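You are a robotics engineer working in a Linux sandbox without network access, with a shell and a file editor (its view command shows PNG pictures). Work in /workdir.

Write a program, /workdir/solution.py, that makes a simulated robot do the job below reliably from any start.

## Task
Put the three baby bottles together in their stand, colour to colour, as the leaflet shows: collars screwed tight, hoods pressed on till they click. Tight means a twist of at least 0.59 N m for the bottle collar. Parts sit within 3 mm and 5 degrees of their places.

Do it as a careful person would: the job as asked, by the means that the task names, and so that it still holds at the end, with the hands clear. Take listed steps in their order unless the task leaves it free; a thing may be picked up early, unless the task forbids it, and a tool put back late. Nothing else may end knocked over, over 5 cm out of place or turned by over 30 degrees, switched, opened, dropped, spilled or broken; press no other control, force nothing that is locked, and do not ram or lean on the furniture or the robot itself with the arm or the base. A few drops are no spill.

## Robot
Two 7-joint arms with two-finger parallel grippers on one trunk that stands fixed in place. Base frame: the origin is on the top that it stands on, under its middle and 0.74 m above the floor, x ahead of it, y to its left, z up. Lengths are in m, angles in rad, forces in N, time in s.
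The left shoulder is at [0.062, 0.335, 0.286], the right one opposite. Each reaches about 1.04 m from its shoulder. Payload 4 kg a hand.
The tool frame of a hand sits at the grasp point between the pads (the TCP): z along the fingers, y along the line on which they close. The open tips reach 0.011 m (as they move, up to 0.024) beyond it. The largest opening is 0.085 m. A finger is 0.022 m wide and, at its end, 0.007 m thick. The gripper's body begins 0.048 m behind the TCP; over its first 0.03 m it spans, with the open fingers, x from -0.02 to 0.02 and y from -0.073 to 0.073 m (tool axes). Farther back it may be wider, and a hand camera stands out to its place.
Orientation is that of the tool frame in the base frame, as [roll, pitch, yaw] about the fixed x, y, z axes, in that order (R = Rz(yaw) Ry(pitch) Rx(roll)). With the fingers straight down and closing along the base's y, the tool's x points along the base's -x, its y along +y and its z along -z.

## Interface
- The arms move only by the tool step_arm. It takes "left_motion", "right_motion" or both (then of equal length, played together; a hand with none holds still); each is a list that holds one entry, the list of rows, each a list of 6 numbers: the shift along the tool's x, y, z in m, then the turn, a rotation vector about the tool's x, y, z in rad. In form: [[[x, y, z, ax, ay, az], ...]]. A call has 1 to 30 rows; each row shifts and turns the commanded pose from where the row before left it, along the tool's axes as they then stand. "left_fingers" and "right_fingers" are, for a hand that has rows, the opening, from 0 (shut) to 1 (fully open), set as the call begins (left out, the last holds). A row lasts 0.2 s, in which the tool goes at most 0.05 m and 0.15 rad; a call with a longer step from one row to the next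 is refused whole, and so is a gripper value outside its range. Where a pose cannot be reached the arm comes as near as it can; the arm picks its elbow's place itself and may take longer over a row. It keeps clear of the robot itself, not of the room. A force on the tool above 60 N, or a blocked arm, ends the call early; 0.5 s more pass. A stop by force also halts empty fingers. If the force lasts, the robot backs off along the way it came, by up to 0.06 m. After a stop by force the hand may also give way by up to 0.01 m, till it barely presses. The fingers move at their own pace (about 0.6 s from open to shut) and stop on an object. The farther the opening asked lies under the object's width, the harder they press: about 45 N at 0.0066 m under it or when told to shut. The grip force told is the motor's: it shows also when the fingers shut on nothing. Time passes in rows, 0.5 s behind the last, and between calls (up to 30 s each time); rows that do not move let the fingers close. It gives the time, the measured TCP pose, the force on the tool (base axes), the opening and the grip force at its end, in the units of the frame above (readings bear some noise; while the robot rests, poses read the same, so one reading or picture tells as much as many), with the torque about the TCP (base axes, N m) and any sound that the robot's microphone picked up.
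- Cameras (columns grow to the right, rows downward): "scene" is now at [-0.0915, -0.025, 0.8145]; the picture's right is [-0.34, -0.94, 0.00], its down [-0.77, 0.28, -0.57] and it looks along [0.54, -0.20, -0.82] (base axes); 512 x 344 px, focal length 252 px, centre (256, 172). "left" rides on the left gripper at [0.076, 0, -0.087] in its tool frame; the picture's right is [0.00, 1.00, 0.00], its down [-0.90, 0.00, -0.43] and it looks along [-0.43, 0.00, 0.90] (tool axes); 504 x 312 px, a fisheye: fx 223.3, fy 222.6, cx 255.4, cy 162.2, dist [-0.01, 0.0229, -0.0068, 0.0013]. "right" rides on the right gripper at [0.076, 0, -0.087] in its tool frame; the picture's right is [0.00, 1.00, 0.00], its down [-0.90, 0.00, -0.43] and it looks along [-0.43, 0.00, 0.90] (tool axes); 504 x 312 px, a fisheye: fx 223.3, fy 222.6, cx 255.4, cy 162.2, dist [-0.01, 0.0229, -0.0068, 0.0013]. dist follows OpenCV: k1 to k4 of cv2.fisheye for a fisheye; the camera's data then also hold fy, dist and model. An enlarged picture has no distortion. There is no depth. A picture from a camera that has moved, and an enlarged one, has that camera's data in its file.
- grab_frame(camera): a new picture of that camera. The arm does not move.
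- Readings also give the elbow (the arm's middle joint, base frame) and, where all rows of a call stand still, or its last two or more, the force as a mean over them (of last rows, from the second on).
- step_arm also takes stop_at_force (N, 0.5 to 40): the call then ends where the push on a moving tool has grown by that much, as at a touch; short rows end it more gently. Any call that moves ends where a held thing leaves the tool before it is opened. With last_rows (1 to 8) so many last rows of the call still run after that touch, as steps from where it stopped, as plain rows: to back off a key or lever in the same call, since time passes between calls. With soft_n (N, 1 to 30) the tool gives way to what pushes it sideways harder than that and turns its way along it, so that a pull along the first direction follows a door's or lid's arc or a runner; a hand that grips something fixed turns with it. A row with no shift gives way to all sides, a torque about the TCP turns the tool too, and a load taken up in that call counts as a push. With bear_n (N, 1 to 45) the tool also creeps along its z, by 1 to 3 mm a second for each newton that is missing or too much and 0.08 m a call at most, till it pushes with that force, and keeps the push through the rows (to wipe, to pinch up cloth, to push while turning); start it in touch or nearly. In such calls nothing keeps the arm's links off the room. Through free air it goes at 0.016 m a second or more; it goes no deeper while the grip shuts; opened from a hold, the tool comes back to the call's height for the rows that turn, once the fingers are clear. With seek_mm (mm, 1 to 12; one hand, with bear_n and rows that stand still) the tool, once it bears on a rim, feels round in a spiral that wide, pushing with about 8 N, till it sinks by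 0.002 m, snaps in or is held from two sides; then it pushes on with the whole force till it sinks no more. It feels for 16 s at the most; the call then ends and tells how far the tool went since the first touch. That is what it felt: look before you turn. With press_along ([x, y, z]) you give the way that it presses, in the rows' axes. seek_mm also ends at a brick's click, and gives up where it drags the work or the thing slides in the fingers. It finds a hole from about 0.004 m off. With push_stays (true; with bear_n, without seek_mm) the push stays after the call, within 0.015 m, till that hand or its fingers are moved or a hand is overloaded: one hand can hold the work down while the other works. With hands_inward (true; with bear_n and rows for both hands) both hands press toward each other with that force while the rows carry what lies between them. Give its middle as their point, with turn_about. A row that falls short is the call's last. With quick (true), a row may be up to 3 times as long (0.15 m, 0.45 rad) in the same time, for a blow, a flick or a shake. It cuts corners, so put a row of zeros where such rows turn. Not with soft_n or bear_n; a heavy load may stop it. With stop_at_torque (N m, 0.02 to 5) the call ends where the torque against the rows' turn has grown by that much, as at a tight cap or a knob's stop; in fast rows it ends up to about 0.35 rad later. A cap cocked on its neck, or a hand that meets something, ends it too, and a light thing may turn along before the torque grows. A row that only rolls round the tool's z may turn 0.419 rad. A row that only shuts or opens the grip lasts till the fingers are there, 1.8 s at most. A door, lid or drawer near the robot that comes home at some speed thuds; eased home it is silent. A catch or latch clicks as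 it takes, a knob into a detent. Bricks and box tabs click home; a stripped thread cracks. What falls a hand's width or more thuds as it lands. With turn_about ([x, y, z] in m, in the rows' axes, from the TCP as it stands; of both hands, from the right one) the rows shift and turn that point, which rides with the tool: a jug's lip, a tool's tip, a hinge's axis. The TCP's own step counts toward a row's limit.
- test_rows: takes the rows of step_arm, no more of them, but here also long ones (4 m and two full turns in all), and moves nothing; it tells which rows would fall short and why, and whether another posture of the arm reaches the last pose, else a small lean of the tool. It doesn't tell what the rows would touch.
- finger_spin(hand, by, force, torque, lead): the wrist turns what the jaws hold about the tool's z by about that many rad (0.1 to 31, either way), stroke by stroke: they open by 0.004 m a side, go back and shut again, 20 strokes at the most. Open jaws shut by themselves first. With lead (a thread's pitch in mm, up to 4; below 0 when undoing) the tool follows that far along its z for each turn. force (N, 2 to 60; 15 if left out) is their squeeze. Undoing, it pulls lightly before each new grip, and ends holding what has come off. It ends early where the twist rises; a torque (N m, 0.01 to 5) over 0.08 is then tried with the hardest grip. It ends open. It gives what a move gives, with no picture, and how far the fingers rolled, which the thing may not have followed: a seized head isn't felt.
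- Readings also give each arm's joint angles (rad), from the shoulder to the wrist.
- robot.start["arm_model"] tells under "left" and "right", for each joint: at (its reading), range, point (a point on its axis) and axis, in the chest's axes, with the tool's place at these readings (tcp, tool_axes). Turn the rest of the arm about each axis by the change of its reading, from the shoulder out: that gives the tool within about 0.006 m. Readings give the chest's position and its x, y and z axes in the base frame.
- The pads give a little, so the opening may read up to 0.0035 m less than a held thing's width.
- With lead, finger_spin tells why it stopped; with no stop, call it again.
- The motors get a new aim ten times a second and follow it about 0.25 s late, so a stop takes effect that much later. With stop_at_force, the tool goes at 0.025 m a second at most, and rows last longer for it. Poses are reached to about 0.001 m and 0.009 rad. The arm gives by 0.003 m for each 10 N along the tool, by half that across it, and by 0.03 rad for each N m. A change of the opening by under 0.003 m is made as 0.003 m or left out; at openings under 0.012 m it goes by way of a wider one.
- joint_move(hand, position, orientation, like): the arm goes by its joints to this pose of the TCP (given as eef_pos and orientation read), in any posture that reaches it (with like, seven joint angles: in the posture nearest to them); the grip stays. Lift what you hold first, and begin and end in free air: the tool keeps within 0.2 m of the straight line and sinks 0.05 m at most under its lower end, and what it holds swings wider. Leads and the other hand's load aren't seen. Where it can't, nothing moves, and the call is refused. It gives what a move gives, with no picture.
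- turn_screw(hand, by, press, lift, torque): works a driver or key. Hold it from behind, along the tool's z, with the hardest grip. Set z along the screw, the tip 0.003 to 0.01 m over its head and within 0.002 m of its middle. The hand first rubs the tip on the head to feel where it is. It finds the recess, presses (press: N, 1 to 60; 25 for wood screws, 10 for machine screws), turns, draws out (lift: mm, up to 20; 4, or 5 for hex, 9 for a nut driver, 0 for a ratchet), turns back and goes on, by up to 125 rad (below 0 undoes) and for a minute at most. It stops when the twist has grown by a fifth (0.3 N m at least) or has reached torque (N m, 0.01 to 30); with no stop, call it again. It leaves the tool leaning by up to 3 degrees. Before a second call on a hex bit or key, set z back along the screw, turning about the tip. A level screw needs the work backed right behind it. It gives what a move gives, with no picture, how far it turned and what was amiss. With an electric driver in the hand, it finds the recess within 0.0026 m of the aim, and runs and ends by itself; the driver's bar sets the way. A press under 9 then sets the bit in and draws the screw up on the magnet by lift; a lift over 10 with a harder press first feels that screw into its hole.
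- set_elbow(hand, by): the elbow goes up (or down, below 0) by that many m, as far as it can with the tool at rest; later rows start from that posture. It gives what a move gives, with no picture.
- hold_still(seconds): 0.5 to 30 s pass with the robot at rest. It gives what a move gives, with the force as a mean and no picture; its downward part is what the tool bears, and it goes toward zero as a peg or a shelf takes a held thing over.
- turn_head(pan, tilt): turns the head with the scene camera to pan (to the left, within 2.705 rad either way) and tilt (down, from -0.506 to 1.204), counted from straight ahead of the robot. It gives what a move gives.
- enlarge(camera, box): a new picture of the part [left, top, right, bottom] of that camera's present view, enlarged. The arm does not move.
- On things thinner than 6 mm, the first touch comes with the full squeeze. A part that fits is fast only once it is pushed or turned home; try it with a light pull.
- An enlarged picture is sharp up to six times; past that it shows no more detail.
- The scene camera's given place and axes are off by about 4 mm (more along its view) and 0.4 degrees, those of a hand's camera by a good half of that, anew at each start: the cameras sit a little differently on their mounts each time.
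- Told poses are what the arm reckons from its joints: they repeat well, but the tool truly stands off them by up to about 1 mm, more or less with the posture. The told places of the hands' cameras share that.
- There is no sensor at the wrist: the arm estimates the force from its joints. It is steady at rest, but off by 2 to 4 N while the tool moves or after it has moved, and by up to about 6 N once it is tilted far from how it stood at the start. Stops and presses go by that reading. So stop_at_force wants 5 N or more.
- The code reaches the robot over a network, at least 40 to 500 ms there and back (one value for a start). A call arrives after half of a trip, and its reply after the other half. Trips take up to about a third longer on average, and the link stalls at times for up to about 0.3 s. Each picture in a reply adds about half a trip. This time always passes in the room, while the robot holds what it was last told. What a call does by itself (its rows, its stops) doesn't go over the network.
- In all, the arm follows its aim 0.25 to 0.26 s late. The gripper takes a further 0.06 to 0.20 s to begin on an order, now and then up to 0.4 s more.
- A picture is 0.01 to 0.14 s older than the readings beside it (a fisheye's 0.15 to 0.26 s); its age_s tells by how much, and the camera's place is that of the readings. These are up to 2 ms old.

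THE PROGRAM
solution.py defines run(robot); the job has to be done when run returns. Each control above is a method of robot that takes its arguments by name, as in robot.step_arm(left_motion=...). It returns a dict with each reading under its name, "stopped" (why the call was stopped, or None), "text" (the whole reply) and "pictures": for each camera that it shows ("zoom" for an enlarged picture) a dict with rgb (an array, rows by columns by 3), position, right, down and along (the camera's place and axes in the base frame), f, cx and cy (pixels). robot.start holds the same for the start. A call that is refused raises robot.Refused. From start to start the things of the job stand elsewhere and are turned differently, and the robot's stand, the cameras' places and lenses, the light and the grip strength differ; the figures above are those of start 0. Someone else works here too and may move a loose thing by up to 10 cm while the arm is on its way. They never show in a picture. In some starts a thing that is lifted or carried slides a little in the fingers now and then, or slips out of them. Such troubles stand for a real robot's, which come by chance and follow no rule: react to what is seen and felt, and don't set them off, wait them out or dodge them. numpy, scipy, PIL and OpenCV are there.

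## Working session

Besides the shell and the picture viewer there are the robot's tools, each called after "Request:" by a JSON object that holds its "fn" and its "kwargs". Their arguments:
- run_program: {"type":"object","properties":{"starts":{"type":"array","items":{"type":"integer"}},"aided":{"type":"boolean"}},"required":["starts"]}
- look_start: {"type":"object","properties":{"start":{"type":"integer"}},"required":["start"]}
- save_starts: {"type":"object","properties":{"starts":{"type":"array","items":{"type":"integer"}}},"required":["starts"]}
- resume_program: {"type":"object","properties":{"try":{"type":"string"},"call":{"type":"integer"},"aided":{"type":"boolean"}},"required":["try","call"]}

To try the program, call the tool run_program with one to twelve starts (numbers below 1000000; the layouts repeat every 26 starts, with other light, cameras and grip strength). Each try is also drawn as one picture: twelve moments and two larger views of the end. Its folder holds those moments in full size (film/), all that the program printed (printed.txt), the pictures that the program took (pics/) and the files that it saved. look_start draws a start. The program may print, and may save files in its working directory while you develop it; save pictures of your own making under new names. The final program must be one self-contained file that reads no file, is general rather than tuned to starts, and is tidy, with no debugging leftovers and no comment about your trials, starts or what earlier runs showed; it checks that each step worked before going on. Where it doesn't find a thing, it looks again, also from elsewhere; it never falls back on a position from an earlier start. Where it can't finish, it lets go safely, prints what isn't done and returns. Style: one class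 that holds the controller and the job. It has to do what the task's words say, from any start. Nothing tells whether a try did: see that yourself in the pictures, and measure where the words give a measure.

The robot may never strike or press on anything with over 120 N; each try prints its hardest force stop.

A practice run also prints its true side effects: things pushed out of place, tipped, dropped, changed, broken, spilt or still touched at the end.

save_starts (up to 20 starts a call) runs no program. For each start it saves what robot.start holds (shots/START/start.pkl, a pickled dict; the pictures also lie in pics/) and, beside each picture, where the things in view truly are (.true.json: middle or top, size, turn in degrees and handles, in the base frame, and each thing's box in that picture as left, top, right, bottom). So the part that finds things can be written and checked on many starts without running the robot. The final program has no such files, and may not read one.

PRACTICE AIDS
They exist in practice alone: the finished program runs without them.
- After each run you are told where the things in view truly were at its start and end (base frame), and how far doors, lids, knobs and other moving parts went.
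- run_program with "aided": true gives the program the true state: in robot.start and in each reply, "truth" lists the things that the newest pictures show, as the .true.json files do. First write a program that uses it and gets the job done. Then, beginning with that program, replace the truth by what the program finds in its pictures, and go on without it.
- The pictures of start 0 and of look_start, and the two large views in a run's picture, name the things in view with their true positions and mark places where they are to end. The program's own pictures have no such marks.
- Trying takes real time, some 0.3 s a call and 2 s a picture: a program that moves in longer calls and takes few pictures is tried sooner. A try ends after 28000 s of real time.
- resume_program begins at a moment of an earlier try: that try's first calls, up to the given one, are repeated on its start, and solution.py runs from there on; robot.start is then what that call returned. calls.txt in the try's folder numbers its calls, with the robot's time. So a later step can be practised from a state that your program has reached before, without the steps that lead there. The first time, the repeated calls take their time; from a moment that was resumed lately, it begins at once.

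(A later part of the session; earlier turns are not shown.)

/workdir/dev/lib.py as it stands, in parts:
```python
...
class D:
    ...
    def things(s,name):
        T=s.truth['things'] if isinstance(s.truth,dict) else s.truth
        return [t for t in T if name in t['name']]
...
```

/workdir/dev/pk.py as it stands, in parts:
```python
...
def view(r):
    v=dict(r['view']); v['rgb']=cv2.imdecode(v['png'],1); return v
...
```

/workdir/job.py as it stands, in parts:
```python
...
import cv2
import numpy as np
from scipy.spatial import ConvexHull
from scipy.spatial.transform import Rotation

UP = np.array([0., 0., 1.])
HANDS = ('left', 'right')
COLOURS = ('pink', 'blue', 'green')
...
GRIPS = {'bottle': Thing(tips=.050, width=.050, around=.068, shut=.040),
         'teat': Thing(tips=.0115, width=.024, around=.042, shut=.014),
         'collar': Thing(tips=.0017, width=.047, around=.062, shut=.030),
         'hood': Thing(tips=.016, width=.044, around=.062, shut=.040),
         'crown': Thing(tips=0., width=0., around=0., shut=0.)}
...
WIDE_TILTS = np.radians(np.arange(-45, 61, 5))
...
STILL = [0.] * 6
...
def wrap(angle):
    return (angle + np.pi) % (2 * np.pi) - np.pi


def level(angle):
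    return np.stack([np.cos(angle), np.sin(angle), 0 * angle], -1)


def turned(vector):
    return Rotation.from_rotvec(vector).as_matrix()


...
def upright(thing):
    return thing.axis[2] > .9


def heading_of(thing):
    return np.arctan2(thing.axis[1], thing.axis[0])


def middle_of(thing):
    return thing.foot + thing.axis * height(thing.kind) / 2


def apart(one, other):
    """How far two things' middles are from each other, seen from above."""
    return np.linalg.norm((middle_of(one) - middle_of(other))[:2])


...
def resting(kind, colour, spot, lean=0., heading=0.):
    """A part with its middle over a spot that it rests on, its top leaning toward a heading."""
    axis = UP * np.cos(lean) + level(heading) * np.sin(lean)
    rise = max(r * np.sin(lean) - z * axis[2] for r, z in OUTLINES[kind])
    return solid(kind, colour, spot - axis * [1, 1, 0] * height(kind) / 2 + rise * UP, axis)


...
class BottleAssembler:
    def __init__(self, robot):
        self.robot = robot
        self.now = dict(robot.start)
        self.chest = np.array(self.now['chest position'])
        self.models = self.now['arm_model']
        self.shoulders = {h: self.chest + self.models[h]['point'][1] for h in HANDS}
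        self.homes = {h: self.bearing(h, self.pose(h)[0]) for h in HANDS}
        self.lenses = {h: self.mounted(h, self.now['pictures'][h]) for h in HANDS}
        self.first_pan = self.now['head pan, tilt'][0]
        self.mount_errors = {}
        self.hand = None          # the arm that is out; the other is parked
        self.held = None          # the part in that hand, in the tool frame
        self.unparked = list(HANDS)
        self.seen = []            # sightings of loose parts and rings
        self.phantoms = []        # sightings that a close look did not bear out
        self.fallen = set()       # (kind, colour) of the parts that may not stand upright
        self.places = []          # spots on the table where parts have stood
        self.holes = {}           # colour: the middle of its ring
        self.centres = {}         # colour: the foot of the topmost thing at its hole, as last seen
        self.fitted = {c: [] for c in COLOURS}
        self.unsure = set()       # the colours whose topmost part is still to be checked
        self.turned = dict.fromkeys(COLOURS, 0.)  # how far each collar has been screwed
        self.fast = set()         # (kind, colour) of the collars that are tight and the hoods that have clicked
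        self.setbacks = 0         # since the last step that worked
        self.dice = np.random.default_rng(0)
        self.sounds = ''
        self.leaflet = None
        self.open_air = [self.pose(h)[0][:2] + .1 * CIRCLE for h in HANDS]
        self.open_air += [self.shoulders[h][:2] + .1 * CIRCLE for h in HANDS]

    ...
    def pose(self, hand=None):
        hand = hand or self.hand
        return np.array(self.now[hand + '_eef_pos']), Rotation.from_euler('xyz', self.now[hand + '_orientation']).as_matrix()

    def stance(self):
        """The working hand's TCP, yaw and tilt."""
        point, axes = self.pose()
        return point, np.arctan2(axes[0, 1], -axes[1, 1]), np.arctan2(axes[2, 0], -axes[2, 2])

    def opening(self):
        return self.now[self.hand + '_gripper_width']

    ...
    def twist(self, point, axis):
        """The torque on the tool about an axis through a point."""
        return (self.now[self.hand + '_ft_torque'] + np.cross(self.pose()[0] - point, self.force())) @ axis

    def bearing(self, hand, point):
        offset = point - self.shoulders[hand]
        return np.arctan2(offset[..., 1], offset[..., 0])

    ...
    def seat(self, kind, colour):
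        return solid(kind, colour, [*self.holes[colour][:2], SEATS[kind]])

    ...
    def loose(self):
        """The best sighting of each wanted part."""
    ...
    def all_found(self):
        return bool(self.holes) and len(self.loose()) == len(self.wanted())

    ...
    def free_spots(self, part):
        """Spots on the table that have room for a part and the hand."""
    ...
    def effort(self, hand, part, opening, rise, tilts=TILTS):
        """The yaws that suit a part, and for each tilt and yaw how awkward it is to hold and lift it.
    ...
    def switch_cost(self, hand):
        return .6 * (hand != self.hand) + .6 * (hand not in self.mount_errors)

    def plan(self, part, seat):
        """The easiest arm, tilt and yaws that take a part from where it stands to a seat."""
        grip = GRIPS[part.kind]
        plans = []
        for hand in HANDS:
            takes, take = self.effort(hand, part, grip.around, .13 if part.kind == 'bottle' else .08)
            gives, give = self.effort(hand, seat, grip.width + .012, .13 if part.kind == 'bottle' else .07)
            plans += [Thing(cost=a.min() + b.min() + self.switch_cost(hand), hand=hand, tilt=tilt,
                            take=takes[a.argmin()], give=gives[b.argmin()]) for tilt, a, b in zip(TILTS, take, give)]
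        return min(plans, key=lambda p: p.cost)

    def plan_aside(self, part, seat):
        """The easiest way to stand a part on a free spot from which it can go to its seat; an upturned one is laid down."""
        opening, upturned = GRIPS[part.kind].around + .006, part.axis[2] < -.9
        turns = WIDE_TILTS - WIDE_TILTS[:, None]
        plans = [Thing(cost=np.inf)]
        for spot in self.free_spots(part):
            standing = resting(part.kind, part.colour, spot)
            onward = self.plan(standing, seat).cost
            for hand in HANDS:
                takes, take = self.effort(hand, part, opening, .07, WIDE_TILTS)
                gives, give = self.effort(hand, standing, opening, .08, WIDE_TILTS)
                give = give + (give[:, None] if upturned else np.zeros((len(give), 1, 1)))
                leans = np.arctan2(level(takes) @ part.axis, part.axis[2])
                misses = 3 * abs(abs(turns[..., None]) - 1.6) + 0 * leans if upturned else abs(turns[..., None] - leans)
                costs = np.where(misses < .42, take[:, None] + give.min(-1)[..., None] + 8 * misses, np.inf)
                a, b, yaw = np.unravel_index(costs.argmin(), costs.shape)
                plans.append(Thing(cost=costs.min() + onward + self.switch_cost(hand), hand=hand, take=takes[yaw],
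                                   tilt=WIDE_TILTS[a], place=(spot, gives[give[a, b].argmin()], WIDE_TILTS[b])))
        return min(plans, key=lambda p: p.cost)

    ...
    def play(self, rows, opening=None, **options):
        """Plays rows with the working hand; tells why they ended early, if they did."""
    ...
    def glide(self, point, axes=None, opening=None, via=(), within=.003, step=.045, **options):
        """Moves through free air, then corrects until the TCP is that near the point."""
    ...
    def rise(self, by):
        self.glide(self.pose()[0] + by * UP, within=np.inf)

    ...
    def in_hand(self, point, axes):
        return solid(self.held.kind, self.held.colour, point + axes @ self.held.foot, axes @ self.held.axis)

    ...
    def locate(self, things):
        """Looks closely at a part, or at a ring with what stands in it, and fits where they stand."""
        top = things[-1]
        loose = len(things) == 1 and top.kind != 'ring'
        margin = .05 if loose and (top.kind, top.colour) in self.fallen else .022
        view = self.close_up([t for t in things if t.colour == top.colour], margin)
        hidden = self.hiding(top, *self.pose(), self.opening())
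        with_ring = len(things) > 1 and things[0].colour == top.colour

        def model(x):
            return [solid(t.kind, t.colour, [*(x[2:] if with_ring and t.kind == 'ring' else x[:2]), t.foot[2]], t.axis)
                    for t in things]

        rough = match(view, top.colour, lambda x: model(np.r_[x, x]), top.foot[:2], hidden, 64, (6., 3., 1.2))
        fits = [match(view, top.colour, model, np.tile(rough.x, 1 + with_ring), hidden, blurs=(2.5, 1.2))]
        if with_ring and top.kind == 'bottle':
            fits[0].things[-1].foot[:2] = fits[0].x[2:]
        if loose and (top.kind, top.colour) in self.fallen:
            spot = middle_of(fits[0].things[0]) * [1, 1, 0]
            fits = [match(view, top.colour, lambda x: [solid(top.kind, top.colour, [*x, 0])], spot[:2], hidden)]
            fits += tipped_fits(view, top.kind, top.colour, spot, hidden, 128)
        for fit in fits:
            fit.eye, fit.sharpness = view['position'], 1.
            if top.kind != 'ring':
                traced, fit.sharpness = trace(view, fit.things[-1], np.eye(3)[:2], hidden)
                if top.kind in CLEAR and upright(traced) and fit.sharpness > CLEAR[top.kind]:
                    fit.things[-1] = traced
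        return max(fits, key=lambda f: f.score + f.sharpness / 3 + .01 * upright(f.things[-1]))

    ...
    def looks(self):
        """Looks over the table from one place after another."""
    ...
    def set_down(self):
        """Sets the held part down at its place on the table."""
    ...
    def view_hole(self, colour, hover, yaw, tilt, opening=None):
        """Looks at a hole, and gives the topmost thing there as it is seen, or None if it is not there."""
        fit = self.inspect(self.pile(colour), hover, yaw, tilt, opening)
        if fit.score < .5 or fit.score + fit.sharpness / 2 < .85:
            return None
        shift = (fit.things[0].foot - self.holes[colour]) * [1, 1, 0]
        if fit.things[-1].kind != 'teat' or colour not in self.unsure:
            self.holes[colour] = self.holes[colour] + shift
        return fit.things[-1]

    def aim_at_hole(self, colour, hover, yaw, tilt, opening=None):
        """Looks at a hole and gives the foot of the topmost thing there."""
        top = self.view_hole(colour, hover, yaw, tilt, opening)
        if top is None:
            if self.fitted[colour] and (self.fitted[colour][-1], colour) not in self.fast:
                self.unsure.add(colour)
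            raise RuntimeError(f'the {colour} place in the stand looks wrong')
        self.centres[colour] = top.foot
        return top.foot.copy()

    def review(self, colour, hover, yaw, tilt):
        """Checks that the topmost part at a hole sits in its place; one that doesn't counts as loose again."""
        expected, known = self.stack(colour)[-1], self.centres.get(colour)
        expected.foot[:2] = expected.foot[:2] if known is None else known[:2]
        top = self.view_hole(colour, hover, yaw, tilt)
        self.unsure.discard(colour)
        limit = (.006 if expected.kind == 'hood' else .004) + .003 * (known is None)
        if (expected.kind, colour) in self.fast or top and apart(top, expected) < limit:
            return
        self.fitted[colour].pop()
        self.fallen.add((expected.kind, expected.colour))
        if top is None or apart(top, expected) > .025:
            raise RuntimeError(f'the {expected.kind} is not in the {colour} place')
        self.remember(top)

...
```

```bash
        self.aim_at_hole(colour, grip_point(crown, plan.take, plan.tilt) + .04 * UP, plan.take, plan.tilt, .06)
        crown.foot[:2] = self.centres[colour][:2]
        point = grip_point(crown, plan.take, plan.tilt)
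        self.travel(point + .04 * UP, plan.take, plan.tilt, 0., within=.002)
        self.sounds = ''
        self.lower(.046)
        self.press_home(colour, 45)
        if self.setbacks and -.009 < self.pose()[0][2] - point[2] < -.004:
            self.fast.add(('hood', colour))
        self.rise(.05)
        if ('hood', colour) not in self.fast:
            self.centres.pop(colour)
            self.unsure.add(colour)
            raise RuntimeError('the hood does not click')

    def regrip(self, foot, yaw, tilt):
        """Turns the open fingers around a collar on its bottle to this yaw, and shuts them."""
        here, bearing = self.stance()[1], self.bearing(self.hand, foot)
        yaws = bearing + np.linspace(wrap(here - bearing), wrap(yaw - bearing), 12)[1:]
        poses = [(screw_point(foot, y, tilt), frames(y, tilt)) for y in yaws]
        self.glide(*poses[-1], via=poses[:-1], within=.0015)
        self.play([STILL] * 2, GRIPS['collar'].shut)
        if abs(self.opening() - GRIPS['collar'].width) > .003:
            raise RuntimeError('the fingers missed the collar')

    def run_down(self, colour, foot, plan, most):
        """Turns a collar by that much at most, pressing on it so that the bottle stays still, until it meets its seat."""
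        span, stops = plan.first - plan.last, 0
        while most > 0 and stops < 2:
            self.regrip(foot, plan.first, plan.tilt)
            self.bear(24, 4)
            stopped = self.bear(24, int(span / .14) + 1, turn=-span * UP, about=foot, stop_at_torque=.22)
            if not stopped:
                self.ease()
            self.play([STILL], .058)
            turn = (plan.first - self.stance()[1] + .1) % (2 * np.pi)
            self.turned[colour] += turn
            foot[2] = self.stack(colour)[-1].foot[2]
            stops = 1 + stops * (turn < .7) if stopped and foot[2] < SEATS['collar'] + .002 else 0
            most -= max(turn, .5)

    def tighten(self, foot, plan, press, torque):
        """Leans the bottle until it wedges in its hole and can't spin, and twists the collar; tells if it bore the torque."""
        middle, line = self.stand()
        way = line if (middle - foot) @ line > 0 else -line
        yaw = min(np.linspace(plan.last + .55, plan.first, 20), key=lambda y: abs(level(y - .2) @ line))
        self.regrip(foot, yaw, plan.tilt)
        collar = (foot - self.pose()[0]) @ self.pose()[1]
        lean, idle, pushed = np.radians(7) * np.cross(UP, way), self.force(), 0.
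        self.bear(press, 4)
        self.bear(press, 6, turn=lean, about=np.r_[foot[:2], .02])
        while not pushed or (idle - self.force()) @ way < .42 * press and pushed < .016:
            self.bear(press, 2, shift=.002 * way)
            pushed += .002
        point, axes = self.pose()
        stopped = self.bear(press, 17, shift=.004 * way, turn=-.5 * turned(lean) @ UP, about=point + axes @ collar,
                            stop_at_torque=torque)
        tight = 'torque' in (stopped or '') and self.pose()[0][2] > point[2] - .003
        if not stopped:
            self.bear(press, 4, shift=-(pushed + .004) * way)
            self.ease()
        self.play([STILL], .056)
        self.glide(screw_point(foot, self.stance()[1], plan.tilt), frames(self.stance()[1], plan.tilt), within=.005)
        return tight

    def screw(self, colour):
        """Screws a collar down until it has borne well over the torque asked for, twice if it can."""
        plan = self.plan_strokes(colour)
        self.work_with(plan)
        hover = screw_point(self.stack(colour)[-1].foot, plan.first, plan.tilt) + .075 * UP
        foot = self.aim_at_hole(colour, hover, plan.first, plan.tilt, .058)
        point = screw_point(foot, plan.first, plan.tilt)
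        self.travel(point + .055 * UP, plan.first, plan.tilt)
        self.glide(point, frames(plan.first, plan.tilt), within=.002, stop_at_force=12)
        proofs = 0
        for most, press, torque in ((12, 26, .95), (0, 28, .92), (3, 28, .9), (0, 30, .85), (3, 30, .82), (0, 32, .8)):
            self.run_down(colour, foot, plan, 0 if proofs else most)
            proofs += self.tighten(foot, plan, press, torque)
            if proofs:
                self.fast.add(('collar', colour))
            if proofs == 2:
                break
        self.rise(.075)
        if not proofs:
            raise RuntimeError('the collar did not get tight')

    # ------------------------------------------------------------ the job

    def work_with(self, plan):
        if plan.cost == np.inf:
            raise RuntimeError('no arm can get there')
        self.bring_out(plan.hand)
        if plan.hand not in self.mount_errors:
            self.calibrate()

    def fit_next(self, kind):
        """Fits the part of this kind that is easiest to get at, or makes a difficult one easier."""
        empty = [c for c in COLOURS if kind not in self.fitted[c]]
        choices = [(part, c) for part in self.loose() for c in empty if part.kind == kind and part.colour in (c, 'amber')]
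        if not choices:
            # It may have slipped into its place.
            for colour in empty:
                self.fitted[colour].append(kind)
                self.unsure.add(colour)
            return
        awkward = [(part, c) for part, c in choices if not upright(part) or part.foot[2] > .06]
        plans = [] if awkward else [(self.plan(part, self.seat(kind, c)), part, c) for part, c in choices]
        plan, part, colour = min(plans or [(Thing(cost=np.inf), *awkward[0])], key=lambda p: p[0].cost)
        if plan.cost == np.inf:
            return self.set_aside(part, self.seat(kind, colour))
        self.work_with(plan)
        part = self.confirm(part, plan.take, plan.tilt)
        if part:
            self.grasp(part, plan.take, plan.tilt)
            self.gauge(lifted=False)
            self.rise(.085 if kind == 'bottle' else .06)
            self.put(colour, plan.give, plan.tilt)

    def advance(self):
        """Does the next step of the leaflet."""
        if self.unsure:
            colour = min(self.unsure)
            top = self.stack(colour)[-1]
            plan = self.plan(top, top)
            self.work_with(plan)
            return self.review(colour, grip_point(top, plan.take, plan.tilt) + .075 * UP, plan.take, plan.tilt)
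        for kind in KINDS:
            for colour in COLOURS:
                if kind in ('collar', 'hood') and kind in self.fitted[colour] and (kind, colour) not in self.fast:
                    return self.screw(colour) if kind == 'collar' else self.snap(colour)
            if any(kind not in parts for parts in self.fitted.values()):
                return self.fit_next(kind)

    def undone(self):
        """What is still to be done, in words."""
        words = []
        for kind, colour in product(KINDS, COLOURS):
            if kind not in self.fitted[colour] or colour in self.unsure and kind == self.fitted[colour][-1]:
                words.append(f'the {colour} bottle is not in the stand' if kind == 'bottle' else
                             f'the {colour} bottle has no {kind}')
            elif kind in ('collar', 'hood') and (kind, colour) not in self.fast:
                words.append(f"the {colour} {kind} is not {'tight' if kind == 'collar' else 'clicked on'}")
        return words

    def clear_away(self):
        """Frees the working hand and parks both arms."""
        if self.held and self.gripping():
            try:
                self.rise(max(.17 - self.held_foot()[2], .01))
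                self.set_down()
            except (RuntimeError, self.robot.Refused):
                if self.held and self.gripping():
                    self.lower(self.held_foot()[2])
        if self.held:
            self.fallen.add((self.held.kind, self.held.colour))
            self.held = None
        if self.hand:
            self.play([STILL], min(self.opening() + .012, .085))
            self.rise(max(.23 - self.pose()[0][2], .01))
            self.park()
        for hand in self.unparked:
            self.hand = hand
            self.rise(max(.36 - self.pose()[0][2], .01))
        self.hand = None
        while self.unparked:
            self.fold(self.unparked[0], READY)
            self.fold(self.unparked[0], PARKED)
            self.unparked.pop(0)

    def run(self):
        patience, lookout = 120, True
        while self.undone() and patience > 0 and self.setbacks < 9:
            try:
                if lookout:
                    self.clear_away()
                    self.search()
                    lookout = False
                left = len(self.undone())
                self.advance()
                if len(self.undone()) < left:
                    self.setbacks = 0
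                patience -= 1
            except (RuntimeError, self.robot.Refused) as trouble:
                print(f'Beginning the step anew: {trouble}.')
                self.setbacks, patience, lookout = self.setbacks + 1, patience - 3, True
        try:
            self.clear_away()
        except (RuntimeError, self.robot.Refused) as trouble:
            print(f'The arms could not be parked: {trouble}.')
        print('Not done: ' + '; '.join(self.undone()) + '.' if self.undone() else 'All three bottles are put together.')


def run(robot):
    BottleAssembler(robot).run()
'''
rep("LYING = {","CLEAR = {'bottle': .5, 'hood': .3}  # parts that let light through are fitted by edges at least this sharp\nLYING = {")
open('job.py','w').write(s)
E
python3 -c "import job"; python3 -m pyflakes job.py 2>&1 | head; grep -n "def twist" job.py
```

```text
python3.13: No module named pyflakes
482:    def twist(self, point, axis):
```

```bash
cd /workdir && python3 - <<'E'
s=open('job.py').read()
def rep(a,b):
    global s
    assert s.count(a)==1,(s.count(a),a)
    s=s.replace(a,b)
def between(a,b,new):
    global s
    i=s.index(a); j=s.index(b,i); s=s[:i]+new+s[j:]
between("    def twist(self","    def bearing(","")
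rep("""        if fit.things[-1].kind != 'teat' or colour not in self.unsure:
            self.holes[colour] = self.holes[colour] + shift
""","""        if fit.things[-1].kind != 'teat' or colour not in self.unsure:
            for c in self.holes if np.linalg.norm(shift) > .008 else [colour]:
                self.holes[c] = self.holes[c] + shift
""")
rep("""            if self.fitted[colour] and (self.fitted[colour][-1], colour) not in self.fast:
                self.unsure.add(colour)
""","""            if self.fitted[colour]:
                self.unsure.add(colour)
""")
rep("""        if (expected.kind, colour) in self.fast or top and apart(top, expected) < limit:
""","""        fixed = (expected.kind, colour) in self.fast or expected.kind == 'collar' and self.turned[colour]
        if fixed or top and apart(top, expected) < limit:
""")
rep("""        proofs = 0
""","""        proofs = 0
        del self.centres[colour]
""")
rep("            self.centres.pop(colour)\n","            del self.centres[colour]\n")
rep("""        awkward = [(part, c) for part, c in choices if not upright(part) or part.foot[2] > .06]
""","""        awkward = [(part, c) for part, c in choices
                   if not upright(part) or min(apart(part, self.seat(kind, hole)) for hole in COLOURS) < .03]
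""")
rep("+ .01 * upright(f.things[-1]))","+ .01 * (f.things[-1].axis @ top.axis > .9))")
between("        plans = [Thing(cost=np.inf)]\n","        return min(plans, key=lambda p: p.cost)\n\n    def plan_strokes","""        spots = [(spot, self.plan(resting(part.kind, part.colour, spot), seat).cost) for spot in self.free_spots(part)]
        plans = [Thing(cost=np.inf)]
        for hand in HANDS:
            takes, take = self.effort(hand, part, opening, .07, WIDE_TILTS)
            leans = np.arctan2(level(takes) @ part.axis, part.axis[2])
            misses = 3 * abs(abs(turns[..., None]) - 1.6) + 0 * leans if upturned else abs(turns[..., None] - leans)
            take = np.where(misses < (.27 if part.kind == 'bottle' else .42), take[:, None] + 8 * misses, np.inf)
            for spot, onward in spots if take.min() < np.inf else ():
                gives, give = self.effort(hand, resting(part.kind, part.colour, spot), opening, .08, WIDE_TILTS)
                give = give + (give[:, None] if upturned else np.zeros((len(give), 1, 1)))
                costs = take + give.min(-1)[..., None]
                a, b, yaw = np.unravel_index(costs.argmin(), costs.shape)
                plans.append(Thing(cost=costs.min() + onward + self.switch_cost(hand), hand=hand, take=takes[yaw],
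                                   tilt=WIDE_TILTS[a], place=(spot, gives[give[a, b].argmin()], WIDE_TILTS[b])))
""")
rep("""        self.seen = []
        for _ in self.looks():""","""        self.seen = []
        if self.setbacks > 2 and not any(self.fitted.values()):
            self.holes = {}
        for _ in self.looks():""")
open('job.py','w').write(s)

open('dev/wrap.py','w').write('''"""dev wrapper: logs everything to log.txt, compares with truth, saves fits, injects faults"""
import sys,pickle,time,traceback,os
sys.path.insert(0,'/workdir')
import job
from job import *
from inject import INJECT
np.set_printoptions(precision=4,suppress=True,linewidth=200)
N={'bottle':'baby bottle','teat':'bottle teat','dome':'bottle teat','collar':'bottle collar','hood':'bottle hood','ring':'bottle stand'}
def mm(v,d=1): return '('+' '.join('%.*f'%(d,x*1000) for x in np.ravel(v))+')'
def ff(v,d=0): return '('+' '.join('%.*f'%(d,x) for x in np.ravel(v))+')'
LAST={}
_match=job.match
def match_(view,colour,model,start,hidden=(),*a,**k):
    r=_match(view,colour,model,start,hidden,*a,**k); LAST.update(view=view,hidden=hidden,fit=r,score=r.score); return r
job.match=match_
def desc(t): return '%s %s%s'%(t.colour[0],t.kind,mm(middle_of(t)[:2],0))+('' if upright(t) else ' lean%d h%d'%(np.degrees(np.arccos(t.axis[2])),np.degrees(heading_of(t))))
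class Dev(job.BottleAssembler):
    def __init__(s,robot):
        s.f=open('log.txt','w'); s.n=0; s.truth=robot.start.get('truth') or []; s.aided=bool(s.truth); s.k=0; s.t0=time.time(); s.notes=[]
        s.inj=list(INJECT.get(int(os.getcwd().split('start')[-1].split('_')[0]),[]))
        super().__init__(robot)
    def log(s,*a): print(*a,file=s.f,flush=True)
    def due(s,*key):
        for i in s.inj:
            if i[:len(key)]==key: s.inj.remove(i); s.log('== INJECT',i); return i
    def call(s,name,**k):
        s.n+=1
        r=super().call(name,**k)
        if r.get('truth'): s.truth=r['truth']
        h=s.hand or k.get('hand')
        if name in('step_arm','joint_move') and h:
            o=' '.join('%s=%.3g'%(a.split('_')[-1][:4] if a!='bear_n' else 'bear',b*(85 if 'fing' in a else 1)) for a,b in k.items() if isinstance(b,(int,float)))
            rows=k.get(h+'_motion',[[]])[0]
            extra=[l[:90] for l in r['text'].split('\\n') if not l.startswith(('t:','left_','right_','chest','head','stops so')) and 'joints allow' not in l and l.strip()]
            p,R=s.pose(h)
            s.log('  #%d %s%d %s p%s y%.2f t%.2f F%s T%s w%.1f g%.0f'%(s.n,name[0]+h[0],len(rows),o,mm(p),np.arctan2(R[0,1],-R[1,1]),np.arctan2(R[2,0],-R[2,2]),ff(r[h+'_wrist_force']),ff(r[h+'_ft_torque'],2),r[h+'_gripper_width']*1000,r[h+'_finger_force']),*extra)
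        return r
    def true(s,kind,xy):
        T=[t for t in s.truth if t['name']==N[kind]]
        if not T or not s.aided: return None
        if kind=='ring':
            t=T[0]; T=[dict(t,centre=np.array(t['centre'])+k*.0825*level(np.radians(t['yaw']))) for k in(-1,0,1)]
        return min(T,key=lambda t:np.linalg.norm(np.array(t['centre'][:2])-xy[:2]))
    def show(s,tag,things,score,shown,extra='',was=None):
        top=things[-1]; t=s.true(top.kind,middle_of(top)); view=LAST['view']
        s.log('  FIT%d@%d %s %s s%.2f v%.2f'%(s.k,s.n,tag,desc(top),score,shown),'' if t is None else 'err%s dz%.1f tilt%s'%(mm(middle_of(top)[:2]-t['centre'][:2]),(top.foot[2]-t['foot_top_z'][0])*1000,t['tilt']),extra)
        v={k:view[k] for k in('position','right','down','along','f','cx','cy')}; v['png']=cv2.imencode('.jpg',view['rgb'],[1,97,cv2.IMWRITE_JPEG_SAMPLING_FACTOR,cv2.IMWRITE_JPEG_SAMPLING_FACTOR_444])[1]
        with open('fits.pkl','ab') as f: pickle.dump(dict(tag=tag,n=s.n,i=s.k,view=v,hidden=LAST['hidden'],things=things,score=score,shown=shown,truth=s.truth,pose=s.pose(),cal=s.hand in s.mount_errors,was=was,opening=s.opening()),f)
        s.k+=1
    def locate(s,things):
        fit=super().locate(things); s.show('loc',fit.things,fit.score,fit.shown,'e%.2f'%fit.sharpness); return fit
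    def gauge(s,lifted):
        if s.held.kind=='bottle': return
        was=s.in_hand(*s.pose()); super().gauge(lifted); now=s.in_hand(*s.pose()); d=now.foot-was.foot
        s.show('slid' if lifted else 'took',[now],LAST['score'],LAST['fit'].shown,'d'+mm(d),was)
        if lifted and abs(d[2])>.0025: s.notes.append('%s slid %.0f'%(was.kind,d[2]*1000))
    def calibrate(s):
        s.log('== calibrate',s.hand)
        try: super().calibrate()
        finally: s.log('  mount',mm(s.mount_errors.get(s.hand,np.zeros(1))))
    def state(s,xy,r=.04):
        if s.aided: s.log('  TRUE',' '.join('%s%s y%d t%d z%s;'%(t['name'].split()[-1],mm(t['centre'][:2],0),t['yaw'],t['tilt'],t['foot_top_z'][0]) for t in s.truth if np.linalg.norm(np.array(t['centre'][:2])-xy[:2])<r or 'stand' in t['name']))
    def search(s):
        super().search(); s.log('== search',s.all_found(),'leaflet',s.leaflet,'holes',{c:mm(h[:2],0) for c,h in s.holes.items()})
        s.log('    ','; '.join('%s %.2f %s'%(desc(p),p.score,(lambda t:'' if t is None else 'e%.0f'%(np.linalg.norm(middle_of(p)[:2]-t['centre'][:2])*1000))(s.true(p.kind,middle_of(p)))) for p in s.loose()))
    def rel(s,foot):
        if not s.aided: return s.log('  REL')
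        s.call('enlarge',camera=s.hand,box=[150,60,350,260]); a,b=s.true('collar',foot),s.true('bottle',foot)
        s.log('  REL',a and b and (a['yaw']-b['yaw'])%360,'bottle',b and b['yaw'])
    def tighten(s,foot,plan,press,torque):
        s.rel(foot); s.log('== tighten',press,'tilt %.2f'%plan.tilt); r=super().tighten(foot,plan,press,torque); s.log('  tight',r); s.rel(foot)
        s.proofs+='+' if r else '-'
        return r
    def screw(s,colour):
        s.proofs=''; s.log('== screw',colour)
        try: super().screw(colour)
        finally: s.notes.append(s.proofs)
    def view_hole(s,colour,*a,**k):
        try: return super().view_hole(colour,*a,**k)
        finally: s.state(s.holes[colour],.03)
    def put(s,colour,yaw,tilt):
        s.log('== put',s.held.kind,colour,'%.2f %.2f'%(yaw,tilt)); kind=s.held.kind
        i=s.due('drop',kind)
        if i: s.rise(i[2]); s.play([STILL]*3,GRIPS[kind].width+.006)
        i=s.due('lay',kind)
        if i:
            spot,y,t=s.held.place; s.held.place=(spot,y,t+i[2]); s.set_down(); raise RuntimeError('laid')
        i=s.due('stand',kind)
        if i: s.holes={c:h+i[2] for c,h in s.holes.items()}
        s.off=s.due('off',kind)
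        return super().put(colour,yaw,tilt)
    def align(s,spot):
        super().align(spot)
        if getattr(s,'off',None):
            o,s.off=s.off,None; s.glide(s.pose()[0]+o[2]*level(s.stance()[1]),within=.002); s.play([STILL]*2,GRIPS[s.held.kind].width+.008)
    def advance(s):
        try: return super().advance()
        except Exception as e:
            s.log('== recover',repr(e)); s.notes.append('%s@%d'%(str(e)[:40],s.n)); raise
    def run(s):
        try: super().run()
        except BaseException:
            s.log(traceback.format_exc()); print(traceback.format_exc()[-300:])
        finally: print('real %.0fs'%(time.time()-s.t0),s.notes)
def logged(name):
    def f(s,*a,**k):
        s.log('==',name,*[desc(x) if hasattr(x,'foot') else np.round(x,2) if isinstance(x,float) else x for x in a if not isinstance(x,np.ndarray)])
        return getattr(job.BottleAssembler,name)(s,*a,**k)
    setattr(Dev,name,f)
for n in ('confirm','snap','survey','look_from','set_down','set_aside','review','go_ready'): logged(n)
def run(robot): Dev(robot).run()
''')
open('dev/inject.py','w').write('''import numpy as np
INJECT={
 97:[('drop','hood',.03),('drop','hood',.08),('drop','collar',.09),('drop','teat',.06)],
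 98:[('lay','bottle',.7),('lay','teat',.95),('off','hood',.007),('off','collar',.005),('off','teat',.005)],
}
''')
E
cat > solution.py <<'E'
import sys; sys.path.insert(0,'/workdir/dev')
from wrap import run as go
def run(robot): go(robot)
E
cd dev && python3 -c "import wrap"
```

```text
(no output)
```

Request:
{"fn": "run_program", "kwargs": {"starts": [68,47,97,98], "aided": true}}

```text
start 68: the program ran to its end; ended at 1017 s after 525 calls; force stops 0; side effects: none; picture: runs/025_start68/film.png
truly, at the start (base frame, m): bottle stand middle [0.21, -0.539, 0.017], turned -90.0 degrees; baby bottle middle [0.334, -0.752, 0.055], turned -106.0 degrees; bottle teat middle [0.219, -0.248, 0.021], turned -14.0 degrees; baby bottle middle [0.178, -0.833, 0.055], turned 41.0 degrees; bottle teat middle [0.014, -0.422, 0.021], turned -65.0 degrees; baby bottle middle [0.089, -0.55, 0.055], turned -145.0 degrees; bottle teat middle [0.205, -0.732, 0.021], turned 80.0 degrees; bottle collar middle [0.153, -0.365, 0.009], turned 179.0 degrees; bottle hood middle [0.311, -0.256, 0.022], turned 16.0 degrees; bottle collar middle [0.292, -0.445, 0.009], turned -173.0 degrees; bottle hood middle [0.244, -0.179, 0.022], turned 40.0 degrees; bottle collar middle [0.325, -0.345, 0.009], turned -135.0 degrees; bottle hood middle [0.148, -0.258, 0.022], turned 98.0 degrees; bottle leaflet middle [0.49, -0.487, 0.133], turned -91.0 degrees
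truly, at the end (base frame, m): bottle stand middle [0.209, -0.538, 0.017], turned -89.0 degrees; baby bottle middle [0.208, -0.456, 0.061], turned -127.0 degrees; bottle teat middle [0.208, -0.455, 0.129], turned -128.0 degrees; baby bottle middle [0.21, -0.538, 0.061], turned 51.0 degrees; baby bottle middle [0.211, -0.62, 0.061], turned -154.0 degrees; bottle collar middle [0.208, -0.456, 0.111], turned 36.0 degrees; bottle hood middle [0.208, -0.456, 0.136], turned -38.0 degrees; bottle collar middle [0.21, -0.538, 0.111], turned -32.0 degrees; bottle hood middle [0.21, -0.538, 0.136], turned 28.0 degrees; bottle collar middle [0.211, -0.62, 0.111], turned -17.0 degrees; bottle hood middle [0.211, -0.62, 0.136], turned -3.0 degrees
All three bottles are put together.
real 1054s ['-++', '++', 'collar slid -6', '-++']

start 47: the program ran to its end; ended at 922 s after 565 calls; force stops 0; side effects: none; picture: runs/025_start47/film.png
truly, at the start (base frame, m): bottle stand middle [0.215, -0.04, 0.017], turned -90.0 degrees; baby bottle middle [0.165, -0.236, 0.055], turned -156.0 degrees; bottle teat middle [0.303, -0.067, 0.021], turned 91.0 degrees; baby bottle middle [0.375, -0.283, 0.055], turned -69.0 degrees; bottle teat middle [0.156, -0.325, 0.021], turned 97.0 degrees; baby bottle middle [0.329, -0.147, 0.055], turned -91.0 degrees; bottle teat middle [0.123, -0.118, 0.021], turned 157.0 degrees; bottle collar middle [0.036, 0.103, 0.009], turned 138.0 degrees; bottle hood middle [0.309, 0.174, 0.022], turned -45.0 degrees; bottle collar middle [0.366, 0.298, 0.009], turned -105.0 degrees; bottle hood middle [0.322, 0.061, 0.022], turned 51.0 degrees; bottle collar middle [0.111, 0.019, 0.009], turned 91.0 degrees; bottle hood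 middle [0.213, 0.19, 0.022], turned -157.0 degrees; bottle leaflet middle [0.509, 0.022, 0.133], turned -90.0 degrees; mirror pane middle [0.36, -0.588, 0.093], turned 0.0 degrees
truly, at the end (base frame, m): bottle stand middle [0.216, -0.037, 0.017], turned -87.0 degrees; baby bottle middle [0.213, 0.045, 0.061], turned 147.0 degrees; bottle teat middle [0.216, -0.037, 0.129], turned 11.0 degrees; baby bottle middle [0.216, -0.037, 0.061], turned -35.0 degrees; baby bottle middle [0.22, -0.118, 0.061], turned -80.0 degrees; bottle teat middle [0.212, 0.045, 0.129], turned 131.0 degrees; bottle collar middle [0.213, 0.045, 0.111], turned -98.0 degrees; bottle hood middle [0.213, 0.045, 0.136], turned -31.0 degrees; bottle collar middle [0.216, -0.037, 0.111], turned -31.0 degrees; bottle hood middle [0.216, -0.037, 0.136], turned 64.0 degrees; bottle collar middle [0.22, -0.118, 0.111], turned 132.0 degrees; bottle hood middle [0.22, -0.118, 0.136], turned -176.0 degrees
All three bottles are put together.
real 953s ['++', '++', '--++']

start 97: the program ran to its end; ended at 253 s after 190 calls; force stops 0; side effects: none; picture: runs/025_start97/film.png
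truly, at the start (base frame, m): bottle stand middle [0.396, -0.364, 0.017], turned -46.0 degrees; baby bottle middle [0.638, -0.427, 0.055], turned -91.0 degrees; bottle teat middle [0.236, -0.417, 0.021], turned -22.0 degrees; baby bottle middle [0.54, -0.359, 0.055], turned 96.0 degrees; bottle teat middle [0.346, -0.496, 0.021], turned 80.0 degrees; baby bottle middle [0.41, -0.685, 0.055], turned 25.0 degrees; bottle teat middle [0.541, -0.59, 0.021], turned -160.0 degrees; bottle collar middle [0.391, -0.554, 0.009], turned -138.0 degrees; bottle hood middle [0.132, -0.112, 0.022], turned 166.0 degrees; bottle collar middle [0.209, -0.07, 0.009], turned 18.0 degrees; bottle hood middle [0.216, -0.182, 0.022], turned -23.0 degrees; bottle collar middle [0.375, -0.226, 0.009], turned 142.0 degrees; bottle hood middle [0.085, -0.211, 0.022], turned -133.0 degrees; bottle leaflet middle [0.664, -0.239, 0.133], turned -44.0 degrees
truly, at the end (base frame, m): bottle stand middle [0.396, -0.364, 0.017], turned -46.0 degrees; baby bottle middle [0.338, -0.305, 0.061], turned -92.0 degrees; bottle teat middle [0.236, -0.417, 0.021], turned -22.0 degrees; baby bottle middle [0.395, -0.364, 0.061], turned 94.0 degrees; bottle teat middle [0.319, -0.542, 0.011], turned -168.0 degrees; baby bottle middle [0.453, -0.422, 0.061], turned 58.0 degrees; bottle teat middle [0.541, -0.59, 0.021], turned -160.0 degrees; bottle collar middle [0.391, -0.554, 0.009], turned -138.0 degrees; bottle hood middle [0.132, -0.112, 0.022], turned 166.0 degrees; bottle collar middle [0.209, -0.07, 0.009], turned 18.0 degrees; bottle hood middle [0.216, -0.182, 0.022], turned -23.0 degrees; bottle collar middle [0.375, -0.226, 0.009], turned 142.0 degrees; bottle hood middle [0.085, -0.211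, 0.022], turned -133.0 degrees
Beginning the step anew: the teat has slipped out.
Beginning the step anew: no arm can get there.
Beginning the step anew: no arm can get there.
Beginning the step anew: no arm can get there.
Beginning the step anew: no arm can get there.
Beginning the step anew: no arm can get there.
Beginning the step anew: no arm can get there.
Beginning the step anew: no arm can get there.
Beginning the step anew: no arm can get there.
Not done: the pink bottle has no teat; the blue bottle has no teat; the green bottle has no teat; the pink bottle has no collar; the blue bottle has no collar; the green bottle has no collar; the pink bottle has no hood; the blue bottle has no hood; the green bottle has no hood.
real 183s ['the teat has slipped out@98', 'no arm can get there@113', 'no arm can get there@124', 'no arm can get there@135', 'no arm can get there@146', 'no arm can get there@157', 'no arm can get there@168', 'no arm can get there@179', 'no arm can get there@190']

start 98: the program ran to its end; ended at 455 s after 280 calls; force stops 0; side effects: none; picture: runs/025_start98/film.png
truly, at the start (base frame, m): bottle stand middle [0.555, 0.436, 0.017], turned -132.0 degrees; baby bottle middle [0.669, 0.261, 0.055], turned 30.0 degrees; bottle teat middle [0.551, 0.08, 0.021], turned 149.0 degrees; baby bottle middle [0.62, 0.348, 0.055], turned -131.0 degrees; bottle teat middle [0.756, 0.39, 0.021], turned -113.0 degrees; baby bottle middle [0.72, 0.567, 0.055], turned -85.0 degrees; bottle teat middle [0.544, 0.273, 0.021], turned -57.0 degrees; bottle collar middle [0.471, 0.239, 0.009], turned 142.0 degrees; bottle hood middle [0.238, 0.357, 0.022], turned 177.0 degrees; bottle collar middle [0.343, 0.059, 0.009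], turned 18.0 degrees; bottle hood middle [0.393, 0.139, 0.022], turned 58.0 degrees; bottle collar middle [0.359, 0.223, 0.009], turned 65.0 degrees; bottle hood middle [0.613, 0.142, 0.022], turned -26.0 degrees; bottle leaflet middle [0.393, 0.598, 0.133], turned 59.0 degrees
truly, at the end (base frame, m): bottle stand middle [0.555, 0.436, 0.017], turned -132.0 degrees; baby bottle middle [0.611, 0.497, 0.061], turned 168.0 degrees; bottle teat middle [0.551, 0.08, 0.021], turned 149.0 degrees; baby bottle middle [0.556, 0.436, 0.061], turned -129.0 degrees; bottle teat middle [0.756, 0.39, 0.021], turned -113.0 degrees; baby bottle middle [0.501, 0.374, 0.061], turned -99.0 degrees; bottle teat middle [0.598, 0.495, 0.127], turned -73.0 degrees; bottle collar middle [0.476, 0.174, 0.009], turned 144.0 degrees; bottle hood middle [0.238, 0.357, 0.022], turned 177.0 degrees; bottle collar middle [0.343, 0.059, 0.009], turned 18.0 degrees; bottle hood middle [0.393, 0.139, 0.022], turned 58.0 degrees; bottle collar middle [0.359, 0.223, 0.009], turned 65.0 degrees; bottle hood middle [0.613, 0.142, 0.022], turned -26.0 degrees
Beginning the step anew: the pink collar is not where it had been seen.
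Beginning the step anew: laid.
Beginning the step anew: the arm fell 12 mm short.
Beginning the step anew: the teat has slipped out.
Beginning the step anew: no arm can get there.
Beginning the step anew: no arm can get there.
Beginning the step anew: no arm can get there.
Beginning the step anew: no arm can get there.
Beginning the step anew: no arm can get there.
Beginning the step anew: no arm can get there.
Beginning the step anew: no arm can get there.
Not done: the pink bottle has no teat; the blue bottle has no teat; the green bottle has no teat; the pink bottle has no collar; the blue bottle has no collar; the green bottle has no collar; the pink bottle has no hood; the blue bottle has no hood; the green bottle has no hood.
real 290s ['the pink collar is not where it had been@28', 'laid@66', 'the arm fell 12 mm short@165', 'the teat has slipped out@199', 'no arm can get there@214', 'no arm can get there@225', 'no arm can get there@236', 'no arm can get there@247', 'no arm can get there@258', 'no arm can get there@269', 'no arm can get there@280']
```

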